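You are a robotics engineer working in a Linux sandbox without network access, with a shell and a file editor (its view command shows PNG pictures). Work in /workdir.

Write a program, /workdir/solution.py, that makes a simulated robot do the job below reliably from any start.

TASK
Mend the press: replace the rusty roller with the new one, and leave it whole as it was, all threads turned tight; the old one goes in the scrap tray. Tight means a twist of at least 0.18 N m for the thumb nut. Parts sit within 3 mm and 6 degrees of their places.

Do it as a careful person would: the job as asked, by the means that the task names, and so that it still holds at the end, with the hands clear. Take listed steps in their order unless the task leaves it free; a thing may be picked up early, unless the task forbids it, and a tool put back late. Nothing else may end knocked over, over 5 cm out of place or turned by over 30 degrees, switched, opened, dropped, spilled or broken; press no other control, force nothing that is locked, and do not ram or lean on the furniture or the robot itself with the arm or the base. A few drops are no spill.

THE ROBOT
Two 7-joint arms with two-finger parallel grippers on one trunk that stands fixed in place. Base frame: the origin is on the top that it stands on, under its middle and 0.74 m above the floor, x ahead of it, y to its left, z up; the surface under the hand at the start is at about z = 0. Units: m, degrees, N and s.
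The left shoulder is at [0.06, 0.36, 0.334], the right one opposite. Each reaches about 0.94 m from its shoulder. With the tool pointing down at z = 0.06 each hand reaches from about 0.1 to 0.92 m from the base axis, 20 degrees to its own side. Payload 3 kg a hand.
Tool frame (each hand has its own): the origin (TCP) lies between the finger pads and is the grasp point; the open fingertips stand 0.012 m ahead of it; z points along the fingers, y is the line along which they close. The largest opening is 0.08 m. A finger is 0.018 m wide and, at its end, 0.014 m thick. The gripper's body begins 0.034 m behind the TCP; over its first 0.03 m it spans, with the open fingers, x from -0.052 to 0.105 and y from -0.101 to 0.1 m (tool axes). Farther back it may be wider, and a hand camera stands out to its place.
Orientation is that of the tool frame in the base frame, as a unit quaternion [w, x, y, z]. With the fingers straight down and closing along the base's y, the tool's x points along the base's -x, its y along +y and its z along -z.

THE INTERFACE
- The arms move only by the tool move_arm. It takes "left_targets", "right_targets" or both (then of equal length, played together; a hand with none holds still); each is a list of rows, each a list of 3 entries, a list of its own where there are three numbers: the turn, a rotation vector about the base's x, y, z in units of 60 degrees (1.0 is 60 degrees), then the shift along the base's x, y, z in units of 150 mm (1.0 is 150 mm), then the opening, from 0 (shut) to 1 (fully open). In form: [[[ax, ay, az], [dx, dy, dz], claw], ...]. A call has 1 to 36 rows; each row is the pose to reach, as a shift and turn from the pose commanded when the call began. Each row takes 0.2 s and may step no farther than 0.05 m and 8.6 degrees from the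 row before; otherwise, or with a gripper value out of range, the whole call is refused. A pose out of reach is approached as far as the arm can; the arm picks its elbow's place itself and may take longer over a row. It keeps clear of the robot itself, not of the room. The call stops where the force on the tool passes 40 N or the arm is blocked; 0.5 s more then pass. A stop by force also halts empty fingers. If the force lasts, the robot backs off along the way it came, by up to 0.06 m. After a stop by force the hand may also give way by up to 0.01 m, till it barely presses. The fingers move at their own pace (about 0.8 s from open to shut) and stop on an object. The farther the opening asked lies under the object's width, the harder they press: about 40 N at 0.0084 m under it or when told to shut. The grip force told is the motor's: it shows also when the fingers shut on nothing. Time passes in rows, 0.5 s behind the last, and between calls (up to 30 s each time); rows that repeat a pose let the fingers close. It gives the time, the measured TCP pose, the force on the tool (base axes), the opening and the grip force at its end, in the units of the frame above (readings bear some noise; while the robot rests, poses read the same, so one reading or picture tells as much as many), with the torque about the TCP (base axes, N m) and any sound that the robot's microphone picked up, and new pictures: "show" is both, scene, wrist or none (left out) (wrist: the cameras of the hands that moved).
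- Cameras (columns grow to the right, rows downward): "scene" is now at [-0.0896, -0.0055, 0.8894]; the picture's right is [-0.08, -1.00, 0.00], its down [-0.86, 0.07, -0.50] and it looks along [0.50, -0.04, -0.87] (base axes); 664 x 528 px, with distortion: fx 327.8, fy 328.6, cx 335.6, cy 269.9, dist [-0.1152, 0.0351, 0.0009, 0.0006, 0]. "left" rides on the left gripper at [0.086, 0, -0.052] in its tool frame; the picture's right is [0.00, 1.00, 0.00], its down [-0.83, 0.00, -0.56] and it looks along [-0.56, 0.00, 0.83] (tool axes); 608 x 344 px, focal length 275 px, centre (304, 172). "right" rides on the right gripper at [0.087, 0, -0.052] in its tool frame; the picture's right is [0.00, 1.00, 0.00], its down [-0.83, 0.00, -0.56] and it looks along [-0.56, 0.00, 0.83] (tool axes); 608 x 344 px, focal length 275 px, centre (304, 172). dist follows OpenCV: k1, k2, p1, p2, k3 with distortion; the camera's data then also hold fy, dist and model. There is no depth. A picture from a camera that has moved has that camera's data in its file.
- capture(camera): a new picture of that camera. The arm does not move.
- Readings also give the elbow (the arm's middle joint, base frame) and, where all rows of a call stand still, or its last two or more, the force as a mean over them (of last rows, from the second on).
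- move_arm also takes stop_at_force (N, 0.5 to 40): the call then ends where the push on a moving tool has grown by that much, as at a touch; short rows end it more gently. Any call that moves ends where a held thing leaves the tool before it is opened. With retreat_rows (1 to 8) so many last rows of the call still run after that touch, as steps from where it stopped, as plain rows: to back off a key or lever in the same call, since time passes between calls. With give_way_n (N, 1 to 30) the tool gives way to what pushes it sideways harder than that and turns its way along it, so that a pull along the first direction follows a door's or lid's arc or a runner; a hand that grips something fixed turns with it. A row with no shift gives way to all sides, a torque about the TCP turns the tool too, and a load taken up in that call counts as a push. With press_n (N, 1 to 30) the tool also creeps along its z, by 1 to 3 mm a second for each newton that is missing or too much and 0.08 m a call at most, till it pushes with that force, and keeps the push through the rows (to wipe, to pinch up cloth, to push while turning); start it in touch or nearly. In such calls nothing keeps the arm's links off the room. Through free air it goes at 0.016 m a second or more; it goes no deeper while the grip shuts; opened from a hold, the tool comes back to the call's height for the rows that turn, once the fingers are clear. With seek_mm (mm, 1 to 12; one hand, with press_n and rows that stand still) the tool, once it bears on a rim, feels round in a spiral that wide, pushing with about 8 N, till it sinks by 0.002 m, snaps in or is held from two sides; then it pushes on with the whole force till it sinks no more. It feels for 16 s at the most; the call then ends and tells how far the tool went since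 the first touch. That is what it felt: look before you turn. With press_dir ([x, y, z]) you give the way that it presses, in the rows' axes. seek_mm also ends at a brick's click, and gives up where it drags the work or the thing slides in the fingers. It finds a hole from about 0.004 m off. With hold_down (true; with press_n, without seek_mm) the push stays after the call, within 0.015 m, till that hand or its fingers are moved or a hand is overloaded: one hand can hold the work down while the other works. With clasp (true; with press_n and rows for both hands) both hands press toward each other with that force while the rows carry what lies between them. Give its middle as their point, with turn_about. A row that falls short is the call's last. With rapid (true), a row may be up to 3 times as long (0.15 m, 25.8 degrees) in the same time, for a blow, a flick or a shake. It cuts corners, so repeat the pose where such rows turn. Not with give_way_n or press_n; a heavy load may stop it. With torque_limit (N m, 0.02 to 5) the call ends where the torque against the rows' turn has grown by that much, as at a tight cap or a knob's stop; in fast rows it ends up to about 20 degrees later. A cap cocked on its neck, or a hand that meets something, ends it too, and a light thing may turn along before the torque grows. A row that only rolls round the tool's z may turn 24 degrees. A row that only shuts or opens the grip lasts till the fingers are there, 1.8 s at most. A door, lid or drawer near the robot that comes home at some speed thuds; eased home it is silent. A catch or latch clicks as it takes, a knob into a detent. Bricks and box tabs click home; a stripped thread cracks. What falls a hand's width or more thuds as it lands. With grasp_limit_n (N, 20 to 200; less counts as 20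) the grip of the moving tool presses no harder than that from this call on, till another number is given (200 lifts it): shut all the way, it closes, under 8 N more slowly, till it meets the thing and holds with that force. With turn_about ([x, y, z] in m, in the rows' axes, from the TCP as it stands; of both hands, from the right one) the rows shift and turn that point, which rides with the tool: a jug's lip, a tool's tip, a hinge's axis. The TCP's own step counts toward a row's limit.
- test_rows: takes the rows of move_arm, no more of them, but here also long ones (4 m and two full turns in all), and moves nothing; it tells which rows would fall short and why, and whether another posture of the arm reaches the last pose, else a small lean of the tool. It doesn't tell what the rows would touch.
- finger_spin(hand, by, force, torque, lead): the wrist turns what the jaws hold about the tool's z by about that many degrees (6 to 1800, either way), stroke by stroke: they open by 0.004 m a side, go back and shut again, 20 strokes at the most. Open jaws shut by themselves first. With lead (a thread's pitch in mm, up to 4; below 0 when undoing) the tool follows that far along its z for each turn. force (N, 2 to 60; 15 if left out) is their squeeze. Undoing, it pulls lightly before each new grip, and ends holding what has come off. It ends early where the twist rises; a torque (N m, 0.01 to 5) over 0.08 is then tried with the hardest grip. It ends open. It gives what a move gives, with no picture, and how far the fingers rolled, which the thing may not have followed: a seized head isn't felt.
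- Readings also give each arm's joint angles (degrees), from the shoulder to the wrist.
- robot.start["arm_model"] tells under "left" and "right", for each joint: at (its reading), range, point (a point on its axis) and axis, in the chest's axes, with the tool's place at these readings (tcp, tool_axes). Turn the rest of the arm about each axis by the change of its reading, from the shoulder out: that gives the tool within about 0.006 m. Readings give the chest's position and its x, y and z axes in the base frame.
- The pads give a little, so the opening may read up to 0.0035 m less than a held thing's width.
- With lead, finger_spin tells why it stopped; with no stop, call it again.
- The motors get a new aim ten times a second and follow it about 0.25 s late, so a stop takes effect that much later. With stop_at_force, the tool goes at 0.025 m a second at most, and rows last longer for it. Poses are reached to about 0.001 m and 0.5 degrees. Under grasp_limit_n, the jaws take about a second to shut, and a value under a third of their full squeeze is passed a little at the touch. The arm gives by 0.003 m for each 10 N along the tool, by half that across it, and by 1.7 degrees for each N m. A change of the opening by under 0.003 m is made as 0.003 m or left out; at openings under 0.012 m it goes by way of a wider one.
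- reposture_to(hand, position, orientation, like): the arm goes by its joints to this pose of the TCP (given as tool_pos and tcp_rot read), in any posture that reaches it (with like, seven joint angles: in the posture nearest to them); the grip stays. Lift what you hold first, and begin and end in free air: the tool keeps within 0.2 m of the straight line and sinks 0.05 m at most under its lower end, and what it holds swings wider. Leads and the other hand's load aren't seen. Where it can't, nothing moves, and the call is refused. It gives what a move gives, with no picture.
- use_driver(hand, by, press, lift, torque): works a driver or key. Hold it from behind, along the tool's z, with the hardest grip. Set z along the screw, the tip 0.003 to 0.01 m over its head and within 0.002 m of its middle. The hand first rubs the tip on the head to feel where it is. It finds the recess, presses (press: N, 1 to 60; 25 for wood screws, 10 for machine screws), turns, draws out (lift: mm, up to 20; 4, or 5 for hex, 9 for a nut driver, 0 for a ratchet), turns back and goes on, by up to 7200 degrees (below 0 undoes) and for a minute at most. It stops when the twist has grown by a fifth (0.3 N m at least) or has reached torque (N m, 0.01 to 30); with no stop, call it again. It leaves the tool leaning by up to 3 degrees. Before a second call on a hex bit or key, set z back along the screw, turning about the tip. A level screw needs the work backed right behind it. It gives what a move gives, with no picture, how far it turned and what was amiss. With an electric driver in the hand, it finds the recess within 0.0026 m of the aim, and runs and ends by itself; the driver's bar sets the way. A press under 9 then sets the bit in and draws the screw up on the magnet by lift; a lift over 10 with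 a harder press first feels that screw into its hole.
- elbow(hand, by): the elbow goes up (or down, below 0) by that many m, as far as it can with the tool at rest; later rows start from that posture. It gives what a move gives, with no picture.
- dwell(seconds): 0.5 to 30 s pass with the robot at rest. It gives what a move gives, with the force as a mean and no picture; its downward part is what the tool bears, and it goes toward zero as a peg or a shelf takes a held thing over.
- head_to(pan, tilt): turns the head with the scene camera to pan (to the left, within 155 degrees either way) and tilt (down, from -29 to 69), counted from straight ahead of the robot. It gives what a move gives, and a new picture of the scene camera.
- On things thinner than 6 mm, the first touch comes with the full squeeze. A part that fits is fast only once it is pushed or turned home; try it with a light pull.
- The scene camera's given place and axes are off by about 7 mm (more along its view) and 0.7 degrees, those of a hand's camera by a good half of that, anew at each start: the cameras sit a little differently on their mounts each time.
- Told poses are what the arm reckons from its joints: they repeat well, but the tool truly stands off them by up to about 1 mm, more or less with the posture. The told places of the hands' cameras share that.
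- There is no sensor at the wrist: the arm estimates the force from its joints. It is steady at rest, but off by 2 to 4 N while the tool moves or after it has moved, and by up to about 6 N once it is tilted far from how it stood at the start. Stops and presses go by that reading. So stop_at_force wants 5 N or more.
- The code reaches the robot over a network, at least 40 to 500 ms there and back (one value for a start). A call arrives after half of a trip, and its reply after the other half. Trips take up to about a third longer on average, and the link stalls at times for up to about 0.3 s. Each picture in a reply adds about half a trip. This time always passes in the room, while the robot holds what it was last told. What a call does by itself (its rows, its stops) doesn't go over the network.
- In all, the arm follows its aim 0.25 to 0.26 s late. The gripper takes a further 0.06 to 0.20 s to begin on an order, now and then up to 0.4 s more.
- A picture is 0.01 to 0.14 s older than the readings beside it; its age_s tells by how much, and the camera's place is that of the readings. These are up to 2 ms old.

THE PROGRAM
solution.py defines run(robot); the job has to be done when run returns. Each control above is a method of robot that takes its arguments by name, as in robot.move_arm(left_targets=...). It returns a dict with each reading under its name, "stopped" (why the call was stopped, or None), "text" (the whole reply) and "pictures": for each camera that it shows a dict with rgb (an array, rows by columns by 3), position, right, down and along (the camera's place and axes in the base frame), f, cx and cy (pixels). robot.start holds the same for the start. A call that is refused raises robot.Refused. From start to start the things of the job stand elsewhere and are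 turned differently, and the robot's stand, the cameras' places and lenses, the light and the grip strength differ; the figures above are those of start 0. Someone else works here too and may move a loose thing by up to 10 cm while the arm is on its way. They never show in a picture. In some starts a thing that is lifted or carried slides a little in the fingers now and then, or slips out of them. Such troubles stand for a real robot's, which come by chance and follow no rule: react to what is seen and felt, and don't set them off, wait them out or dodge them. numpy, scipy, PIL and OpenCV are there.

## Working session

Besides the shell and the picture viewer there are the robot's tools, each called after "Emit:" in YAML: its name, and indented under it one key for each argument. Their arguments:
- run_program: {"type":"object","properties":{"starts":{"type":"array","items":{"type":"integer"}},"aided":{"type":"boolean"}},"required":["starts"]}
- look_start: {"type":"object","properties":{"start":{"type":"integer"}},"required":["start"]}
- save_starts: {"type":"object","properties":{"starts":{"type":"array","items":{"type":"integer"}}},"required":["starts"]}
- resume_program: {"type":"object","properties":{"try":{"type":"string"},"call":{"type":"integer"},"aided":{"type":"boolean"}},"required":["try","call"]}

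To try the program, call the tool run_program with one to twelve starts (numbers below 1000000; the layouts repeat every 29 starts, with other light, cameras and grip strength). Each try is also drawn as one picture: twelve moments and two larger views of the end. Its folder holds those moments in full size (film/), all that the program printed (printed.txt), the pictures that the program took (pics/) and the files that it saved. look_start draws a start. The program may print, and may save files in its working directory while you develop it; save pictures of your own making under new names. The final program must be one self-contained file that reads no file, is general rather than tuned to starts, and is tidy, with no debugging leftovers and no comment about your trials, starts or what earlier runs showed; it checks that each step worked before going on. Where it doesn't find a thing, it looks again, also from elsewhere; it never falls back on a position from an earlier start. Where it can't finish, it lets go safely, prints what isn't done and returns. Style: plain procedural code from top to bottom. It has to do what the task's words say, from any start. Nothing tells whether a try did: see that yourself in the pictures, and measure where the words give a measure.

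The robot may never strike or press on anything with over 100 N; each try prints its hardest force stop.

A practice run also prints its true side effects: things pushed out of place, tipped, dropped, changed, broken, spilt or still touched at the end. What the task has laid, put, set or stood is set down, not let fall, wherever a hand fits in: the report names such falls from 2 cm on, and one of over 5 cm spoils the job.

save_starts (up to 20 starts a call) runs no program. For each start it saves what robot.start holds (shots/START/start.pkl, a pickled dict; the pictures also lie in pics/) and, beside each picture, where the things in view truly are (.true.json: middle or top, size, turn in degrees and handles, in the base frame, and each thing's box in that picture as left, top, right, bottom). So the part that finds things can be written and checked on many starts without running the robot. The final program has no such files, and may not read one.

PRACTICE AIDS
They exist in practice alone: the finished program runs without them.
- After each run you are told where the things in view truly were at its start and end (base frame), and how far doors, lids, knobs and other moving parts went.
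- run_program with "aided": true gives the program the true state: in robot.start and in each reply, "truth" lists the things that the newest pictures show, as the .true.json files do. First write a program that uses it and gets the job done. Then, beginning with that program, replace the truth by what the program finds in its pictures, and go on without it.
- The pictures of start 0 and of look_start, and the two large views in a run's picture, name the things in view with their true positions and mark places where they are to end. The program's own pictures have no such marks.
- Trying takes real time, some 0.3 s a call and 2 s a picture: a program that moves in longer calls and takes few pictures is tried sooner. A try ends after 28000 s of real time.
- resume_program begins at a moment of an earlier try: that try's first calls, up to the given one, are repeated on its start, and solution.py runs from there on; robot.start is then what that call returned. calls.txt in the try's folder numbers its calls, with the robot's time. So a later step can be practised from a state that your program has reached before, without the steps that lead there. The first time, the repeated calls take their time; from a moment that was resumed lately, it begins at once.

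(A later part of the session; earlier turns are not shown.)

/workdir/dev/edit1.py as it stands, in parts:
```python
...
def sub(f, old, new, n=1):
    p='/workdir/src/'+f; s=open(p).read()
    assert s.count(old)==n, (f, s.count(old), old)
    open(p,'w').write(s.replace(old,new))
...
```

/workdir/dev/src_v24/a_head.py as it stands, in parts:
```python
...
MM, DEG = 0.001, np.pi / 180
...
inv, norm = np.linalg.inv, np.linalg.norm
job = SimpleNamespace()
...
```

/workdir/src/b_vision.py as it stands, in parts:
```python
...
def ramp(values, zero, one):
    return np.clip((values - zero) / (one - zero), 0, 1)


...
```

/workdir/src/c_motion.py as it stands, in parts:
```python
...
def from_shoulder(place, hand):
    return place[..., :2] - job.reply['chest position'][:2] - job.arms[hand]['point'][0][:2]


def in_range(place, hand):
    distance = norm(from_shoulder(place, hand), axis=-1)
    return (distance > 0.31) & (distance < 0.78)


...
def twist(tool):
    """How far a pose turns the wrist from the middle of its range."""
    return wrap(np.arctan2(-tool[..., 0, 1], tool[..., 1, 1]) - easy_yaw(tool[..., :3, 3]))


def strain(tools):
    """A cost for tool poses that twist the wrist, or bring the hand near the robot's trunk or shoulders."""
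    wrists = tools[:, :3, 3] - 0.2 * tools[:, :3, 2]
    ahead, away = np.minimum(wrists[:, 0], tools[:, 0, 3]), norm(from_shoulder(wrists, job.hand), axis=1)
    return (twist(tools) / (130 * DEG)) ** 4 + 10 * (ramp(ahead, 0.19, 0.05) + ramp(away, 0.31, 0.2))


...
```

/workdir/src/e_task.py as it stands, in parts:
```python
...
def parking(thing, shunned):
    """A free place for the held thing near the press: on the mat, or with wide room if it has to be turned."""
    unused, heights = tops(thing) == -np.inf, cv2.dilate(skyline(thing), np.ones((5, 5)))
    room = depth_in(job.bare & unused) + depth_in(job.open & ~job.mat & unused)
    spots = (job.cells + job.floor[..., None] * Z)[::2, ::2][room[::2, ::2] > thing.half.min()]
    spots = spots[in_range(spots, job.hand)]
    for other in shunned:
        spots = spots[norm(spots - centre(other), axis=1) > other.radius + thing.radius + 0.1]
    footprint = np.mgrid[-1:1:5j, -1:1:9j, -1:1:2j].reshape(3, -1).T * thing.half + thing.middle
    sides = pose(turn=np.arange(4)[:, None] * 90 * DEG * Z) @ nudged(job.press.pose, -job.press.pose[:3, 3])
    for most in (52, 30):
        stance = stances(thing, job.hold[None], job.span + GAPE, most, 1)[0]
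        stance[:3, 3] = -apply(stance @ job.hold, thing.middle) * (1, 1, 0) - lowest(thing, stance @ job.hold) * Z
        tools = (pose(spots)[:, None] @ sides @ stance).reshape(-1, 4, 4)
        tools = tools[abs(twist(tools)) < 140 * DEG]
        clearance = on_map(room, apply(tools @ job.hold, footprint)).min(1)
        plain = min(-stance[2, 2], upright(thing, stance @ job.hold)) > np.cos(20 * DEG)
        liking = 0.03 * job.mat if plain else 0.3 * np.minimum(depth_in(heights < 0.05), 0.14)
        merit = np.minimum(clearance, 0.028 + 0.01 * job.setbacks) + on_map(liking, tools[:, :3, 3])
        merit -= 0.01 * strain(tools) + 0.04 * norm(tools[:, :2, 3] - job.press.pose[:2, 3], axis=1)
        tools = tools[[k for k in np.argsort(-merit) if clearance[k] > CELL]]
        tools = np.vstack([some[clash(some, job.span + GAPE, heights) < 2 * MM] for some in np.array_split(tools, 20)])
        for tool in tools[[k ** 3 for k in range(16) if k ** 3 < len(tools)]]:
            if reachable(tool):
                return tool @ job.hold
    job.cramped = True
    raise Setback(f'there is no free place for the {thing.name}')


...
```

```bash
cd /workdir; cat dev/build.py dev/trace.py dev/view.py dev/edit1.py dev/drop.py; ls dev runs
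```

```text
"""build.py [final] [stop=N] [resume=runs/x/ckNN.pkl] [fault=file]"""
import sys, glob, pickle
o = dict(a.split('=') if '=' in a else (a, 1) for a in sys.argv[1:])
s = ''.join(open(f).read() for f in sorted(glob.glob('/workdir/src/*.py')))
if 'final' not in o:
    s += open('/workdir/dev/trace.py').read()
    r = o.get('resume') and '/workdir/' + o['resume']
    s += '_STOP = %s; _RESUME = %r; _FAULT = None\n' % (o.get('stop', 99), r)
    if r: print('resume at call', pickle.load(open(r, 'rb'))[0])
    if 'fault' in o: s += open('/workdir/dev/' + o['fault']).read()
open('/workdir/solution.py', 'w').write(s); compile(s, 'solution.py', 'exec'); print(len(s.split('\n')), 'lines')


# ================================================================ DEV ONLY
import pickle as _pickle, time as _time, traceback as _tb, os as _os
_log = open('log.txt', 'w'); _states = open('states.pkl', 'wb'); _D = SimpleNamespace(depth=0, n=0, truth=None, looks=0, t0=_time.time(), step=-1)
def L(*a): print(f"{job.reply['time']:7.1f} #{_D.n:<4d}" + '  ' * _D.depth, *a, file=_log, flush=True)
def fmt(T):
    if T is None: return 'None'
    return '[%.1f %.1f %.1f|' % tuple(T[:3, 3] * 1000) + '%.1f %.1f %.1f]' % tuple(Rotation.from_matrix(T[:3, :3]).as_euler('ZYX', degrees=True))
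_N = {'cover': 'top cover', 'plate': 'top plate', 'nut': 'thumb nut', 'block': 'bearing block', 'tray': 'scrap tray', 'press': 'die press frame'}
def err(t):
    if not _D.truth or t.pose is None: return ''
    name = _N.get(t.name.split()[-1], t.name); mine = apply(t.pose, Z * .072) if t is job.press else centre(t)
    c = [x for x in _D.truth if x['name'] == name and 'centre' in x]
    if not c: return 'T?'
    x = min(c, key=lambda x: norm(x['centre'] - mine))
    return 'err(%.1f %.1f %.1f) yaw%.0f tilt%.0f/%.0f' % (*((mine - x['centre']) * 1000), x['yaw'], x.get('tilt', 0), np.degrees(np.arccos(np.clip(t.pose[2, 2], -1, 1))))
class _Over(BaseException): pass
class _Robot:
    def __init__(s, r): s.r, s.Refused, s.start = r, r.Refused, r.start
    def __getattr__(s, name):
        def f(**kw):
            _D.n += 1
            if _time.time() - _D.t0 > 6500: raise _Over()
            out = (name == 'move_arm' and _FAULT and _FAULT(s.r, kw)) or getattr(s.r, name)(**kw)
            if name == 'reposture_to': L('reposture', job.reply[job.hand + '_joint angles'], out[job.hand + '_joint angles'], out['stopped'])
            if kw.get('show') and 'pictures' in out:
                _D.truth = out.get('truth'); _D.looks += 1; job.reply = out
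                _pickle.dump(dict(v2=1, n=_D.n, hand=job.hand, tool=measured(), gap=reading('finger_gap'), mounts=dict(job.mounts), truth=_D.truth, held=job.held and job.held.name,
                                  hold=getattr(job, 'hold', None), things={t.name: (t.pose, t.seated) for t in [job.press, job.tray, *job.parts]}), _states); _states.flush()
            elif name == 'test_rows':
                if 'short' in out['text']: L('test:', out['text'][:200])
            elif name == 'finger_spin': L('spin', kw['by'], out['stopped'], out[job.hand + '_tool_pos'], out[job.hand + '_joint angles'], [l for l in out['text'].split('\n') if 'rolled' in l])
            elif 'short' in out['text'] or (out['stopped'] and 'as much as' not in out['stopped']):
                L('!!', name, out['stopped'], [l[:200] for l in out['text'].split('\n') if 'short' in l], out[job.hand + '_joint angles'])
            if 'heard' in out.get('text', '') or 'sound' in out.get('text', ''): L('SOUND', [l for l in out['text'].split('\n') if 'heard' in l or 'sound' in l])
            return out
        return f
def _wrap(name, after=None, head=False):
    f = globals()[name]
    def g(*a, **k):
        if head: L(name, *[x.name if hasattr(x, 'solids') else getattr(x, '__name__', '') for x in a])
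        _D.depth += head
        try: r = f(*a, **k)
        except (Setback, GiveUp) as e:
            if not hasattr(e, 'told'): L('XX', type(e).__name__, e); e.told = 1
            raise
        except Exception as e:
            if not hasattr(e, 'told'): print(_tb.format_exc()); e.told = 1
            raise
        finally: _D.depth -= head
        if after: after(r, *a, **k)
        return r
    globals()[name] = g
_q = []
_wrap('settle', lambda r, *a: _q.append(r))
def _qs(n=4):
    s = ' '.join('%.2f' % x for x in _q[:n]); _q.clear(); return s
_wrap('place_camera', lambda r, v: L('pads', _qs(8)))
_wrap('look', lambda r: _q.clear())
_wrap('calibrate', lambda r, p: L('->', bool(r), job.hand, fmt(job.press.pose), err(job.press), 'mount', fmt(job.mounts[job.hand]), r and ['%.2f' % agreement([v], job.press) for v in r]), True)
_wrap('still_there', lambda r, t, v: L('there', t.name, r, fmt(t.pose), err(t), _qs()))
_wrap('check_hold', lambda r, v, **k: L('hold', fmt(job.hold), err(job.held), _qs()))
_wrap('find', lambda r, t: L('->', fmt(t.pose), err(t)), True)
_wrap('check_grip'); _wrap('miss'); _wrap('insert'); _wrap('take'); _wrap('put_on'); _wrap('move')
_wrap('sink', lambda r, t, l: L('sink %.1f' % (r * 1000), fmt(t.pose), reading('wrist_force')))
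_wrap('best_hold', lambda r, t, p: L('grip', fmt(inv(r[0])), r[1], 'tool', fmt(p @ inv(r[0]))))
_wrap('make_room', None, True)
_wrap('parking', lambda r, t, s: L('parking', fmt(r)))
_wrap('set_jaws', lambda r, o: L('jaws', reading('finger_gap'), fmt(measured()), reading('wrist_force'), reading('joint angles')))
_wrap('survey', lambda r: L('tray', fmt(job.tray.pose), err(job.tray), 'new', fmt(job.new.pose), err(job.new)), True)
_search = search
def search(views, thing, guesses, slack, tries=5, hunches=()):
    r = _search(views, thing, guesses, slack, tries, hunches)
    if tries > 5: L('search', thing.name, len(views), '%.2f' % r, fmt(thing.pose), err(thing))
    return r
_set_seated = set_seated
def set_seated(t, s):
    if s: L('seated', t.name, fmt(inv(job.press.pose @ t.seat) @ t.pose), err(t), _qs())
    _set_seated(t, s)
_insist = insist
def insist(step, thing):
    _D.step += 1
    _pickle.dump((_D.n, _D.step, {k: v for k, v in vars(job).items() if k not in ('robot', 'reply')}), open('ck%02d.pkl' % _D.step, 'wb'))
    L('=====', _D.step, step.__name__, thing.name, 'real %.0f' % (_time.time() - _D.t0))
    if _D.step >= _STOP: raise GiveUp('dev stop')
    _insist(step, thing)
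_run = run
_wrap('insist'); _wrap('let_go')
def run(robot):
    global set_up, survey, steps, rest
    robot = _Robot(robot)
    if _RESUME:
        _D.n, k, state = _pickle.load(open(_RESUME, 'rb')); _D.step = k - 1
        def set_up(robot): vars(job).update(state); job.robot, job.reply = robot, robot.start
        _steps, _rest, _take = steps, rest, take_hand
        def steps(): return _steps()[k:]
        def rest(): pass
        def survey():
            globals()['rest'] = _rest; vars(job).update(state)
    try: _run(robot)
    except _Over: print('DEV TIME LIMIT')
    except Exception: print(_tb.format_exc())
    L('END real %.0f looks %d' % (_time.time() - _D.t0, _D.looks))
"""offline: load(run, call) gives the view and restores the state at that picture"""
import pickle, glob, json, sys
for f in sorted(glob.glob('/workdir/src/*.py')): exec(open(f).read())
from PIL import Image
job.random = np.random.default_rng(0); make_things(); blank_map()
def states(run):
    f = open('/workdir/runs/%s/states.pkl' % run, 'rb'); out = {}
    while True:
        try: s = pickle.load(f)
        except EOFError: return out
        out[s['n']] = s
def by(name): return [t for t in [job.press, job.tray, *job.parts] if name in t.name][0]
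def load(run, n):
    S = states(run); s = S[n]
    files = sorted((f[:-4] for f in glob.glob('/workdir/runs/%s/pics/*.png' % run) if 'scene' not in f), key=lambda f: int(f.split('/')[-1].split('_')[0]))
    eye = apply(s['tool'], np.array([.0865, 0, -.052])); k = list(S).index(n); files = [f for f in files if not f.split('/')[-1].startswith('000')]
    f = min((f for f in files[max(0, k - 1):k + 4]), key=lambda f: norm(json.load(open(f + '.json'))['position'] - eye) + 1e-3 * abs(files.index(f) - k))
    p = json.load(open(f + '.json')); p['rgb'] = np.array(Image.open(f + '.png').convert('RGB'))
    job.mounts, job.hand, job.hold = s['mounts'], s['hand'], s['hold']; job.held = s['held'] and by(s['held'])
    for t in [job.press, job.tray, *job.parts]: t.pose, t.seated = s['things'][t.name]
    vars(job.press).update(vars(press_model()), pose=job.press.pose)
    if 'v2' not in s:
        told = pose(p['position']); told[:3, :3] = np.array([p['right'], p['down'], p['along']]).T
        job.mounts = {h: inv(s['tool']) @ told @ m for h, m in s['mounts'].items()}; p['told'] = told
    v = make_view(p, s['tool'], [fingers(s['tool'], s['gap'])] + ([shape(job.held.solids, job.held.pose)] if job.held else [])); v.rgb, v.truth, v.tool, v.n = p['rgb'], s['truth'], s['tool'], n
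    return v
def checkpoint(run, k):
    vars(job).update(pickle.load(open('/workdir/runs/%s/ck%02d.pkl' % (run, k), 'rb'))[2])
def fmt(T): return '[%.1f %.1f %.1f|' % tuple(T[:3, 3] * 1000) + '%.1f %.1f %.1f]' % tuple(Rotation.from_matrix(T[:3, :3]).as_euler('ZYX', degrees=True))
def draw(v, things=None, sc=1, crop=False):
    im = cv2.resize(v.rgb, None, fx=sc, fy=sc, interpolation=cv2.INTER_CUBIC); P = []
    for t in known() if things is None else things:
        e = find_edges(v, t, 3)
        if e is None: continue
        P.append(e.pixels)
        for u, w, o in zip(e.pixels, e.weight, e.offset):
            c = tuple(((u + .5) * sc - .5).round().astype(int)); cv2.circle(im, c, int(sc > 1), (0, 255, 0) if w > .3 and abs(o) < 1 else (255, 0, 255), -1)
    if crop and P:
        uv = np.vstack(P); a = np.maximum(uv.min(0) - 15, 0).astype(int); b = (uv.max(0) + 15).astype(int)
        im = np.ascontiguousarray(im[a[1] * sc:b[1] * sc, a[0] * sc:b[0] * sc])
    cv2.putText(im, str(v.n), (3, 14), 0, .5, (255, 255, 0)); return im
def sheet(ims, out='/workdir/v/m.png', width=1850):
    rows = []; cur = []; x = 0
    for a in ims:
        if x + a.shape[1] > width and cur: rows.append(cur); cur = []; x = 0
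        cur.append(a); x += a.shape[1] + 4
    rows.append(cur)
    W = np.zeros((sum(max(a.shape[0] for a in r) + 4 for r in rows), max(sum(a.shape[1] + 4 for a in r) for r in rows), 3), np.uint8); y = 0
    for r in rows:
        x = 0
        for a in r: W[y:y + a.shape[0], x:x + a.shape[1]] = a; x += a.shape[1] + 4
        y += max(a.shape[0] for a in r) + 4
    Image.fromarray(W).save(out)
def mapimg():
    h = np.clip(skyline() / 0.27 * 255, 0, 255).astype(np.uint8); im = np.dstack([h, h, h]); im[job.bare] = (0, 0, 120); im[job.open & ~job.bare, 1] += 60
    return np.ascontiguousarray(im[::-1, ::-1])
if __name__ == '__main__':
    run = sys.argv[1]; ns = [int(a) for a in sys.argv[2:]] or list(states(run))
    sheet([draw(load(run, n)) for n in ns])
import re
def sub(f, old, new, n=1):
    p='/workdir/src/'+f; s=open(p).read()
    assert s.count(old)==n, (f, s.count(old), old)
    open(p,'w').write(s.replace(old,new))
A,B,C,D,E='a_head.py','b_vision.py','c_motion.py','d_look.py','e_task.py'
if __name__=='__main__':
  sub(A,"MOUNT = np.array([5 * MM] * 3 + [0.6 * DEG] * 3)\n","SHIFTED = np.array([5 * MM] * 3 + [0] * 3)\n")
  sub(A,"""    job.press, job.tray = press_model(), model('scrap tray', tray)
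""","""    job.press, job.tray = press_model(), model('scrap tray', tray)
    straight = (abs(job.tray.creases[0][:, :2]) < job.tray.half[:2] - 9 * MM).any(1)
    job.tray.creases = [column[straight] for column in job.tray.creases]
""")
  sub(A,'''def hand_points(gap):''','''def pads_model():
    """The rubber pads on the wide open fingers, with their sharp outer edges."""
    pads = model('pads', [box(BLACK, x, (42 * s, y * s), (-5.3, 9.9))
                          for x, y in (((-8.75, 8.75), 48.75), ((7, 8.75), 49.65)) for s in (-1, 1)])
    points, along = creases(pads.solids, 0.7 * MM)
    outer = abs(points[:, 1]) > 43 * MM
    pads.creases = points[outer], along[outer]
    return pads


def hand_points(gap):''')
  s=open('/workdir/src/'+B).read()
  a,b=s.index('def make_view'),s.index('def project')
  s=s[:a]+'''def make_view(picture, tool, near):
    """A picture of the hand's camera, with the tool's pose and the shapes that ride with the hand."""
    image = cv2.GaussianBlur(picture['rgb'].astype(np.float32), (0, 0), 0.7)
    return SimpleNamespace(picture=picture, image=image, colours=colour_maps(image), tool=tool, near=near,
                           hand=job.hand, f=picture['f'], centre=np.array([picture['cx'], picture['cy']]) - 0.5,
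                           size=np.array(image.shape[1::-1]))


def camera(view):
    return view.tool @ job.mounts[view.hand]


def others_in(view, thing=None):
    """All that is known to be in a picture besides a thing."""
    return known(thing, job.held) + [other for other in view.near if not thing or other.solids is not thing.solids]


'''+s[b:]
  open('/workdir/src/'+B,'w').write(s)
  sub(B,'''def unhidden(view, points, others):
    eye = camera(view)[:3, 3]
    return project(view, points)[2] & (cast(others + [view.fingers], eye, points - eye, 0.3 * MM)[0] > 1)''',
  '''def unhidden(view, points, scene):
    eye = camera(view)[:3, 3]
    return project(view, points)[2] & (cast(scene, eye, points - eye, 0.3 * MM)[0] > 1)''')
  sub(B,"    scene = known(thing) + [thing]\n","    scene = others_in(view, thing) + [thing]\n")
  sub(B,"cast(scene + [view.fingers], *sight","cast(scene, *sight")
  sub(B,"unhidden(view, points, known(thing) + [thing])","unhidden(view, points, others_in(view, thing) + [thing])")
  sub(B,"cast(known(thing) + [view.fingers], *sight","cast(others_in(view, thing), *sight")
  sub(B,"unhidden(view, points, known())","unhidden(view, points, others_in(view))")
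  s=open('/workdir/src/'+B).read()
  a,b=s.index('def fit('),s.index('def agreement')
  s=s[:a]+'''def fit(views, thing, slack, axes=np.eye(3), mount_slack=0.0, reaches=(4, 3, 2)):
    """Moves a thing, and with mount_slack turns the camera about the tool centre, till the edges agree.

    slack tells by how much each of three shifts and three turns, in the given axes, may be off.
    """
    slack, total = np.r_[slack, [mount_slack] * 3], np.zeros(9)
    for reach in reaches:
        rows, offsets, weights = [np.zeros((0, 9))], [[]], [[]]
        for view in views:
            eye, edges = camera(view), find_edges(view, thing, reach)
            if edges is not None:
                local = apply(inv(eye), edges.points)
                pull = np.c_[edges.across, -(edges.across * local[:, :2]).sum(1) / local[:, 2]] * view.f / local[:, 2:]
                push = pull @ eye[:3, :3].T
                rows.append(slack * np.c_[push @ axes, np.cross(edges.points - thing.pose[:3, 3], push) @ axes,
                                          np.cross(view.tool[:3, 3] - edges.points, push) @ view.tool[:3, :3]])
                offsets.append(edges.offset), weights.append(edges.weight)
        rows, offsets, weights = np.vstack(rows), np.concatenate(offsets), np.concatenate(weights)
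        step = np.zeros(9)
        for width in np.geomspace(reach, reach / 4, 8):
            weighted = rows.T * weights / (1 + ((offsets - rows @ step) / width) ** 2)
            step = np.linalg.solve(weighted @ rows + np.eye(9), weighted @ offsets - total)
        total += step
        shift, turn, swivel = (step * slack).reshape(3, 3)
        thing.pose = nudged(thing.pose, axes @ shift, axes @ turn)
        job.mounts[job.hand] = pose(turn=swivel) @ job.mounts[job.hand]


'''+s[b:]
  a,b=s.index('def search('),s.index('def scatter')
  s=s[:a]+'''def search(views, thing, guesses, slack, tries=5):
    """Refines a thing's pose and the most telling of many guessed ones. Leaves the best and gives its agreement."""
    proofs = [evidence(view, thing) for view in views]
    scores, found = rate(thing, guesses, views, proofs, 90), []
    if thing.pose is not None:
        found.append((settle(views, thing, slack), 1.15, thing.pose))
    for _ in range(tries):
        first = thing.pose = guesses[scores.argmax()]
        for scale in (1.5, 1, 0.5):
            near = scatter(thing.pose, FLAT * scale, 150)
            thing.pose = near[rate(thing, near, views, proofs, 400).argmax()]
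        found.append((settle(views, thing, slack), 1, thing.pose))
        alike = np.einsum('nij,ij->n', guesses[:, :3, :3], first[:3, :3]) > 2.7
        scores[alike & (norm(guesses[:, :3, 3] - first[:3, 3], axis=1) < thing.radius / 2)] = -np.inf
    qualities, favour, poses = map(np.array, zip(*found))
    best = np.argmax(qualities * favour * np.maximum(rate(thing, poses, views, proofs, 400), 1e-6))
    thing.pose = poses[best]
    return qualities[best]


'''+s[b:]
  a,b=s.index('def map_table('),s.index('def tops')
  s=s[:a]+'''def round_press(region):
    """The piece of a region that hangs together with the press's place."""
    _, labels = cv2.connectedComponents(np.uint8(region))
    return labels == on_map(labels, centre(job.press))


def map_table(views):
    """Notes where the pictures show bare mat or table.

    Whatever covers the rest may be steep and tall, and beyond the table's far edge there may be a wall.
    """
    ground = job.press.pose[2, 3]
    points = job.cells.reshape(-1, 3) + ground * Z
    for view in views:
        seen = np.flatnonzero(unhidden(view, points, others_in(view)))
        column, row = project(view, points[seen])[0].round().astype(int).T
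        job.bare.flat[seen] = view.colours[row, column, BLACK] > 0.7
        job.open.flat[seen] |= view.colours[row, column, WOOD] > 0.6
    taken = tops(job.held) > -np.inf
    if not job.mat.any():
        patch = cv2.findNonZero(np.uint8(round_press(depth_in(job.bare | taken) > 2 * CELL)))
        corners = np.int32(cv2.boxPoints(cv2.minAreaRect(patch)).round())
        job.mat = depth_in(cv2.fillConvexPoly(np.ones(taken.shape, np.uint8), corners, 0)) <= 2 * CELL
        job.floor = np.where(job.mat, ground, ground - MAT)
    job.bare &= job.mat
    table = round_press(depth_in(~(job.mat | job.open | taken)) <= CELL)
    job.open &= table
    job.clutter = job.floor + np.minimum(2 * depth_in(~table), 0.26)
    job.clutter[job.cells[..., 0] > np.percentile(job.cells[table][:, 0], 99) - 0.01] = 2


'''+s[b:]
  open('/workdir/src/'+B,'w').write(s)
  sub(B,"fit(views, [thing], slack, axes)","fit(views, thing, slack, axes)")
  # motion
  sub(C,"""    level = max(start[2, 3], goal[2, 3], 0 if job.held else 0.22)
""","""    path = np.array(part_way(start, course(goal), np.linspace(0, 1, 9)))
    level = max(start[2, 3], goal[2, 3], 0 if job.held else 0.22,
                max(path[:, 2, 3] + clash(path, job.opening, job.clutter)) + hang(goal))
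""")
  sub(C,"""    return 'fall short' not in job.robot""","""    return level < 0.7 and 'fall short' not in job.robot""")
  # looking
  sub(D,"""    picture = job.robot.capture(camera=job.hand)['pictures'][job.hand]
    return make_view(picture, job.hand, measured(), reading('finger_gap'))
""","""    move([job.tool], show='wrist')
    held = [shape(job.held.solids, job.held.pose)] if job.held else []
    return make_view(job.reply['pictures'][job.hand], measured(), [fingers(measured(), reading('finger_gap')), *held])
""")
  s=open('/workdir/src/'+D).read()
  a,b=s.index('def calibrate('),s.index('def find_press')
  s=s[:a]+'''def place_camera(views):
    """Measures the camera's place on the hand by the finger pads, which stay sharp where pictures are blended."""
    blend = {**views[0].picture, 'rgb': np.mean([view.picture['rgb'] for view in views], 0)}
    view, pads = make_view(blend, views[0].tool, []), pads_model()
    pads.pose = view.tool
    quality = max(settle([view], pads, SHIFTED * scale) for scale in (1, 0.3))
    job.mounts[job.hand] = inv(pads.pose) @ camera(view)
    return quality


def calibrate(place):
    """Finds the press near a place, and how the hand's camera sits. Gives the pictures if that worked."""
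    press, former, mount = job.press, job.press.pose, job.mounts[job.hand]
    views = look_at(place * (1, 1, 0) + (press.middle[2] + 0.06) * Z,
                    [(-90, 0, 0.2), (0, -20, 0.22), (0, 30, 0.26), (90, 0, 0.2)])
    press.pose = None
    if len(views) > 2 and place_camera(views) > 0.4:
        search(views, press, lying(press, place, 0.07, 15000), FLAT)
        for reaches in ((10, 7, 5), (4, 3, 2, 2)):
            fit(views, press, FLAT + (0, 0, MM, 0, 0, 0), mount_slack=0.6 * DEG, reaches=reaches)
        if min(agreement([view], press) for view in views) > 0.4:
            return views
    press.pose, job.mounts[job.hand] = former, mount
    return None


'''+s[b:]
  a,b=s.index('def use_hand_for('),s.index('def check_on')
  s=s[:a]+'''def use_hand_for(*places):
    """Changes to the hand that reaches the places best, or else to the favoured one. Tells if it changed."""
    hand = max(SIDES, key=lambda hand: ([in_range(place, hand) for place in places], hand == job.favoured))
    if hand == job.hand:
        return False
    rest()
    take_hand(hand)
    return True


def measure(thing, slack):
    """Looks closely and from three sides at a thing that has been spotted. Gives its agreement."""
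    views = look_at(centre(thing), [(side, 5, 0.15 + thing.radius) for side in (-90, 0, 90)])
    guesses = lying(thing, centre(thing), 0.02 + thing.radius / 2, 20000, askew=0.4 * thing.lost)
    search(views, thing, np.vstack([guesses, scatter(thing.pose, slack, 300)]), slack, tries=12)
    fit(views, thing, slack)
    quality = agreement(views, thing)
    if quality > 0.42:
        map_table(views)
    return quality


def find(thing):
    """Looks for a thing where it was last, then all over the table."""
    last = job.press.pose if thing.pose is None else thing.pose
    slack, thing.lost = (FREE, True) if hasattr(thing, 'seat') else (FLAT, False)
    around = [(0, -0.2), (0, 0.2), (-0.15, 0), (0.15, 0), (0.1, -0.45), (0, 0.45), (0.25, -0.25)]
    places = [last[:3, 3]] * 2 + [apply(job.press.pose, np.array([u, v, 0])) for u, v in around] + [last[:3, 3]]
    best, found, before = 0.42, None, thing.pose
    for k, place in enumerate(places, job.setbacks):
        place = place * (1, 1, 0) + 0.04 * Z
        try:
            views = look_at(place, [((60, -60, 0)[k % 3], 20, 0.34 - 0.04 * (k % 2))])
            map_table(views)
            guesses = [lying(thing, place, reach, 30000, askew=0.2 * thing.lost) for reach in (0.1, 0.27)]
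            if hasattr(thing, 'seat'):
                guesses.append(pose(np.linspace(0, thing.rim, 8)[:, None] * Z) @ job.press.pose @ thing.seat)
            if search(views, thing, np.vstack(guesses), slack, tries=8) > 0.2:
                quality = measure(thing, slack)
                if quality > best:
                    best, found = quality, thing.pose
        except NoView:
            pass
        finally:
            thing.pose = before
        if best > 0.55:
            break
    if found is None:
        raise Setback(f'the {thing.name} is nowhere to be seen')
    thing.pose, thing.lost = nearest(thing, found, last), False


def still_there(thing, view):
    """Brings a resting thing's pose up to date, and tells whether it lay where it was thought to lie."""
    before = thing.pose
    quality = search([view], thing, scatter(before, np.array([0.05, 0.05, 0, 0, 0, 15 * DEG]), 5000), FLAT, tries=3)
    if quality > 0.4 and apart(thing, before, thing.pose) < 8 * MM:
        thing.pose = nearest(thing, thing.pose, before)
        return True
    thing.pose = before
    find(thing)
    return False


'''+s[b:]
  open('/workdir/src/'+D,'w').write(s)
  # task
  sub(E,"""    job.cramped = True
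    raise Setback(f'the hand cannot get at""","""    job.cramped, job.favoured = True, 'left' if job.hand == 'right' else 'right'
    raise Setback(f'the hand cannot get at""")
  sub(E,"""        before, height = height, thing.pose[2, 3] - level
        if height > 2.5 * MM:
            check_hold(look(), ignore=2 * MM)
            height = thing.pose[2, 3] - level
""","""        check_hold(look(), ignore=2 * MM)
        before, height = height, thing.pose[2, 3] - level
""")
  sub(E,"""    for job.setbacks in range(9):
""","""    job.favoured = 'right'
    for job.setbacks in range(9):
""")
  sub(E,"""    job.mounts = {hand: np.eye(4) for hand in SIDES}
    job.arms, job.cramped, job.setbacks = robot.start['arm_model'], False, 0
""","""    job.arms, job.cramped, job.setbacks, job.mounts = robot.start['arm_model'], False, 0, {}
    for job.hand in SIDES:
        picture = robot.start['pictures'][job.hand]
        told = pose(picture['position'])
        told[:3, :3] = np.array([picture['right'], picture['down'], picture['along']]).T
        job.mounts[job.hand] = inv(measured()) @ told
""")
_frng = np.random.default_rng(int(_time.time() * 1e3 + _os.getpid()) % 2**31); _F = SimpleNamespace(held=None, left=None)
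def _FAULT(robot, kw):
    key = job.hand + '_targets'
    if job.held is not _F.held:
        _F.held = job.held
        _F.left = int(_frng.uniform(3, 45)) if job.held and job.setbacks == 0 and _frng.random() < _P else None
    if _F.left is None or not job.held: return None
    rows = kw[key]
    if len(rows) <= _F.left: _F.left -= len(rows); return None
    k = max(0, _F.left - 1); _F.left = None
    rows = [[a, b, c if i < k else min(1, (job.span + .012) / .08)] for i, (a, b, c) in enumerate(rows[:k + 3])]
    robot.move_arm(**{**kw, key: rows}); _D.n += 1
    out = robot.move_arm(**{key: [[[0, 0, 0], [0, 0, 0], 0]] * 4})
    out['stopped'] = 'injected: the held thing left the tool'; L('*** injected', job.held.name, out[job.hand + '_tool_pos'])
    return out
_P = 0.3
dev:
build.py
calib.pkl
drop.py
e1.py
e10.py
e11.py
e2.py
e3.py
e4.py
e5.py
e6.py
e7.py
e8.py
e9.py
edit1.py
g1.py
g2.py
g3.py
geo.py
lib0.py
mont.py
mounts.pkl
off.py
p.pkl
p2.pkl
p3.pkl
src_old
src_v17
src_v19
src_v21
src_v24
t1.py
t2.py
t3.py
t4.py
t5.py
t6.py
t7.py
t_44.py
t_block.py
t_c.py
t_cal.py
t_cal2.py
t_d.py
t_f.py
t_f2.py
t_f3.py
t_f4.py
t_f5.py
t_first.py
t_hold.py
t_hold2.py
t_hold3.py
t_holds.py
t_lost.py
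t_map.py
t_map2.py
t_nut.py
trace.py
view.py
x0.py

runs:
002_start0
003_start0
004_start0
005_start0
006_start0
007_start0
008_start0
009_start0
010_start1
010_start2
010_start3
010_start4
010_start5
010_start6
011_start0
012_start0
013_start0
014_start0
015_start1
016_start0
016_start1
016_start4
017_start0
017_start1
018_start20
018_start21
018_start22
018_start23
018_start24
018_start25
018_start26
018_start27
019_start24
019_start26
019_start28
019_start29
019_start30
019_start31
019_start32
019_start33
019_start34
019_start35
019_start36
019_start37
020_start34
021_start15
021_start33
021_start34
021_start38
021_start39
021_start40
021_start41
021_start42
021_start43
021_start44
021_start45
021_start6
022_start39
022_start40
022_start43
022_start44
022_start46
022_start47
022_start48
022_start49
022_start50
022_start51
022_start52
022_start53
023_start44
024_start39
024_start40
024_start43
024_start44
024_start46
024_start47
024_start48
024_start49
024_start50
024_start51
024_start52
024_start53
```

```bash
cd /workdir/dev; cat > e12.py <<'EOF'
from edit1 import *
sub(C, '''    """A cost for tool poses that twist the wrist, or bring the hand near the robot's trunk or shoulders."""
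    wrists = tools[:, :3, 3] - 0.2 * tools[:, :3, 2]
    ahead, away = np.minimum(wrists[:, 0], tools[:, 0, 3]), norm(from_shoulder(wrists, job.hand), axis=1)
    return (twist(tools) / (130 * DEG)) ** 4 + 10 * (ramp(ahead, 0.19, 0.05) + ramp(away, 0.31, 0.2))
''', '''    """A cost for tool poses that twist the wrist, stretch the arm, or bring the hand near the trunk or a shoulder."""
    wrists = tools[:, :3, 3] - 0.2 * tools[:, :3, 2]
    ahead, away = np.minimum(wrists[:, 0], tools[:, 0, 3]), norm(from_shoulder(wrists, job.hand), axis=1)
    awkward = ramp(ahead, 0.19, 0.05) + ramp(away, 0.31, 0.2) + ramp(away, 0.62, 0.85)
    return (twist(tools) / (130 * DEG)) ** 4 + 10 * awkward
''')
sub(E, "    spots = spots[in_range(spots, job.hand)]\n", "    spots = spots[in_range(spots, job.hand) & (spots[:, 0] > 0.17)]\n")
sub(E, """    job.arms, job.cramped, job.setbacks, job.mounts = robot.start['arm_model'], False, 0, {}
""", """    job.arms, job.mounts, job.cramped, job.setbacks, job.hindered = robot.start['arm_model'], {}, False, 0, 0
""")
EOF
python3 e12.py; awk 'length>120{print FILENAME": "FNR}' ../src/*.py; cat t_hold3.py; cat t_block.py
```

```text
import view, time, pickle
from view import *
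view.reachable = lambda g: True
checkpoint('023_start44',7); job.reply=pickle.load(open('/workdir/shots/0/start.pkl','rb')); job.setbacks=1
deg=lambda c: np.degrees(np.arccos(np.clip(c,-1,1)))
for t in [job.nuts[0], job.blocks[0], job.plate, job.cover]:
    p0=t.pose
    for nm,turn in (('0',0*X),('x90',90*DEG*X),('y90',90*DEG*Y),('180',180*DEG*X)):
        out=[]; t0=time.time()
        for yaw in range(0,360,120):
            P=p0@pose(turn=yaw*DEG*Z)@pose(turn=turn); P=nudged(P,(apply(p0,t.middle)-apply(P,t.middle))); P=nudged(P,(job.press.pose[2,3]-lowest(t,P))*Z); t.pose=P
            try:
                h,w=best_hold(t,P); tool=P@inv(h); job.held,job.hold,job.span=t,h,w; Q=parking(t); job.held=None
                out.append('w%.0f t%.0f >%.0f(%.0f) @%.2f %.2f'%(w*1e3,deg(-tool[2,2]),deg(upright(t,Q)),deg(-(Q@inv(h))[2,2]),*Q[:2,3]))
            except Setback as e: out.append(str(e)); job.held=None
        print(t.name[-5:],nm,' | '.join(out),'%.1fs'%((time.time()-t0)/3))
    t.pose=p0
from t_lost import *
view.reachable=lambda g: True
deg=lambda c: np.degrees(np.arccos(np.clip(c,-1,1)))
def at(run,step,n):
    checkpoint(run,step); S=states(run); ck=pickle.load(open('/workdir/runs/%s/ck%02d.pkl'%(run,step),'rb'))[0]
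    vs=[load(run,k) for k in S if ck<k<=n and not S[k]['held']][-5:]; load(run,n); h=job.held; job.held=None; map_table(vs); job.held=h
    job.reply=pickle.load(open('/workdir/shots/0/start.pkl','rb')); job.random=np.random.default_rng(1); job.hindered=0
def grip(t):
    try:
        h,w=best_hold(t,t.pose); tool=t.pose@inv(h); return 'w%.0f %s clash %.1f / %.1f'%(w*1e3,fmt(tool),clash(tool[None],w+GAPE,skyline(t))[0]*1e3,clash(tool[None],w+GAPE,skyline(t,5))[0]*1e3)
    except Setback as e: return str(e)
if __name__=='__main__':
    at('024_start46',14,554); t=by('right thumb')
    for k in (0,2,4,6): job.hindered=k; print(k,grip(t))
    for run,n in (('024_start43',334),('024_start50',687)):
        at(run,10,n); t=by('left bearing'); print(grip(t))
        view.take=lambda o: (print('move',o.name),setattr(o,'pose',None)); view.park=lambda *a: None
        make_room(t); print(grip(t))
    at('024_start53',10,608); t=job.held; job.span=.0234; job.setbacks=3
    def r(g): print('  try',fmt(g),'wrist dist %.2f'%norm(from_shoulder(g[:3,3]-.2*g[:3,2],job.hand))); return False
    view.reachable=r
    try: parking(t,())
    except Setback: pass
    sheet([cv2.resize(mapimg()[40:260,40:410],None,fx=3,fy=3,interpolation=0)])
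```

```bash
cd /workdir/dev; sed -i 's/Q=parking(t);/Q=parking(t,());/; s/job.setbacks=1$/job.setbacks=1; job.hindered=0/' t_hold3.py; sed -i 's/skyline() \/ 0.27/skyline(None) \/ 0.27/' view.py; timeout 500 python3 t_hold3.py; timeout 300 python3 t_block.py
```

```text
b nut 0 w27 t0 >0(0) @0.20 0.20 | w27 t0 >0(0) @0.20 0.20 | w27 t0 >0(0) @0.21 0.24 3.3s
b nut x90 w26 t27 >14(50) @0.53 -0.23 | w12 t12 >55(33) @0.50 -0.24 | w26 t12 >50(49) @0.52 -0.23 2.8s
b nut y90 w26 t19 >30(50) @0.53 -0.23 | w27 t12 >52(26) @0.50 -0.15 | w26 t13 >33(49) @0.52 -0.23 2.8s
b nut 180 w26 t24 >106(50) @0.53 -0.23 | w26 t23 >107(49) @0.53 -0.23 | w26 t25 >105(50) @0.53 -0.23 2.8s
block 0 w21 t0 >0(0) @0.39 -0.32 | w21 t0 >0(0) @0.39 -0.32 | w21 t0 >0(0) @0.39 -0.32 2.6s
block x90 w24 t30 >10(50) @0.53 -0.23 | w24 t28 >14(48) @0.53 -0.23 | w24 t30 >10(50) @0.53 -0.23 2.1s
block y90 w22 t44 >18(28) @0.50 -0.14 | w21 t8 >33(49) @0.53 -0.23 | w21 t24 >16(50) @0.53 -0.23 2.4s
block 180 w21 t19 >111(50) @0.52 -0.23 | w21 t27 >102(51) @0.52 -0.23 | w21 t25 >106(49) @0.52 -0.23 2.6s
plate 0 w14 t0 >0(0) @0.20 0.08 | w37 t18 >1(17) @0.20 0.13 | w14 t0 >0(0) @0.20 0.08 1.4s
plate x90 w64 t42 >5(43) @0.56 -0.23 | w64 t34 >7(50) @0.57 -0.23 | w64 t4 >35(51) @0.52 -0.29 1.4s
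plate y90 w38 t3 >37(52) @0.53 -0.28 | w37 t34 >5(51) @0.52 -0.23 | w27 t3 >53(36) @0.50 -0.14 1.5s
plate 180 w37 t7 >121(52) @0.52 -0.28 | w64 t34 >95(52) @0.52 -0.22 | w64 t5 >123(52) @0.54 -0.11 1.5s
cover 0 w14 t0 >0(0) @0.29 0.14 | w14 t0 >0(0) @0.29 0.14 | w14 t0 >0(0) @0.29 0.14 2.7s
cover x90 w3 t36 >3(50) @0.57 -0.27 | w14 t38 >1(51) @0.53 -0.28 | w14 t25 >14(51) @0.53 -0.26 2.4s
cover y90 w55 t36 >3(51) @0.53 -0.23 | w55 t38 >2(51) @0.53 -0.23 | w55 t13 >26(51) @0.53 -0.11 2.7s
cover 180 w3 t37 >91(52) @0.50 -0.23 | w4 t33 >95(52) @0.54 -0.28 | w3 t40 >89(52) @0.50 -0.23 2.7s
0 the hand cannot get at the right thumb nut
2 w28 [451.8 -398.3 17.7|-90.8 -47.9 179.9] clash 89.2 / -1.3
4 w28 [451.2 -399.5 19.0|84.8 15.3 174.5] clash 194.0 / -1.4
6 w28 [451.0 -402.9 18.6|88.7 4.0 173.3] clash 198.0 / -1.5
the hand cannot get at the left bearing block
move cover
w30 [317.2 97.4 25.7|-92.3 -51.7 -173.3] clash 11.2 / 11.2
w30 [284.9 121.5 27.4|87.8 7.4 -151.1] clash 14.1 / 14.1
move cover
w24 [281.7 128.0 24.4|91.2 -0.9 -176.0] clash -1.3 / -1.3
  try [524.0 -180.0 20.4|-0.2 -50.0 180.0] wrist dist 0.36
  try [524.0 -188.0 20.4|-0.2 -50.0 180.0] wrist dist 0.36
  try [524.0 -236.0 20.4|-0.2 -50.0 180.0] wrist dist 0.33
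  try [532.0 -252.0 20.4|-0.2 -50.0 180.0] wrist dist 0.34
  try [556.0 -196.0 20.4|-0.2 -50.0 180.0] wrist dist 0.38
  try [564.0 -276.0 20.4|-0.2 -50.0 180.0] wrist dist 0.36
  try [392.0 -408.0 20.4|-90.2 -50.0 -180.0] wrist dist 0.35
  try [520.0 -171.6 25.2|-90.2 -29.0 -180.0] wrist dist 0.54
  try [519.6 -76.0 25.2|-0.2 -29.0 180.0] wrist dist 0.46
  try [519.6 -100.0 25.2|-0.2 -29.0 180.0] wrist dist 0.45
  try [519.6 -140.0 25.2|-0.2 -29.0 180.0] wrist dist 0.42
  try [536.0 -203.6 25.2|-90.2 -29.0 -180.0] wrist dist 0.54
  try [519.6 -236.0 25.2|-0.2 -29.0 180.0] wrist dist 0.38
  try [543.6 -172.0 25.2|-0.2 -29.0 180.0] wrist dist 0.43
  try [519.6 -332.0 25.2|-0.2 -29.0 180.0] wrist dist 0.36
  try [384.4 -308.0 34.2|179.8 -29.0 -180.0] wrist dist 0.42
  try [471.6 -260.0 25.2|-0.2 -29.0 180.0] wrist dist 0.33
```

```bash
cd /workdir; python3 dev/build.py stop=5
```

```text
1642 lines
```

Emit:
run_program:
  starts: [54]
  aided: true

```text
start 54: the program ran to its end; ended at 566 s after 131 calls; force stops 0; side effects: none; picture: runs/025_start54/film.png
truly, at the start (base frame, m): new roller middle [0.305, -0.29, 0.025], turned -90.0 degrees; top cover middle [0.355, -0.05, 0.156], turned -90.0 degrees; press scrap top [0.44, 0.18, 0.013], turned -90.0 degrees; press crank middle [0.355, -0.062, 0.062], turned to -0.0 degrees (shut 0.0, open 360.0); leaflet middle [0.618, 0.22, 0.133], turned -90.0 degrees; die press frame middle [0.355, -0.05, 0.081], turned -90.0 degrees; woodblock middle [0.325, -0.55, 0.012], turned -85.0 degrees; scrap tray middle [0.44, 0.18, 0.023], turned -90.0 degrees; tray middle [0.48, -0.6, 0.013], turned -90.0 degrees; project board middle [0.355, -0.05, 0.008], turned -90.0 degrees
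truly, at the end (base frame, m): new roller middle [0.305, -0.29, 0.025], turned -90.0 degrees; top plate middle [0.355, -0.05, 0.145], turned -90.0 degrees; top cover middle [0.336, 0.14, 0.034], turned -89.0 degrees; thumb nut middle [0.249, 0.06, 0.017], turned -106.0 degrees; thumb nut middle [0.392, -0.203, 0.017], turned 158.0 degrees; rusty roller middle [0.354, -0.05, 0.102], turned -90.0 degrees; press scrap top [0.44, 0.18, 0.013], turned -90.0 degrees; paint middle [0.32, -0.655, 0.025], turned -90.0 degrees; dabber middle [0.245, -0.605, 0.034], turned 90.0 degrees; woodblock middle [0.325, -0.55, 0.012], turned -85.0 degrees; tray middle [0.48, -0.6, 0.013], turned -90.0 degrees
truly, parts that move: press crank turns from 0 (shut) to 360 (open) degrees: -0 at the start, -0 to -0 on the way, 0 at the end
Stopping: dev stop. Not done: take off the top plate; take off the right bearing block; take off the left bearing block; put the rusty roller in the scrap tray; put on the new roller; put on the left bearing block; put on the right bearing block; put on the top plate; put on the left thumb nut; put on the right thumb nut; put on the cover; see that the rusty roller lies in the scrap tray.
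```

```bash
cd /workdir; grep -v 'test:' runs/025_start54/log.txt | grep -E 'XX|!!|=====|END' ; python3 dev/build.py fault=drop.py; rm -rf dev/src_v26; cp -r src dev/src_v26
```

```text
  101.2 #50   ===== 0 locate scrap tray real 144
  106.9 #51   ===== 1 locate new roller real 149
  106.9 #51   ===== 2 take_off cover real 149
  134.7 #70   ===== 3 take_off right thumb nut real 187
  347.9 #99   ===== 4 take_off left thumb nut real 512
  554.0 #128  ===== 5 take_off top plate real 910
  554.0 #128  XX GiveUp dev stop
  566.0 #131  END real 920 looks 22
1658 lines
```

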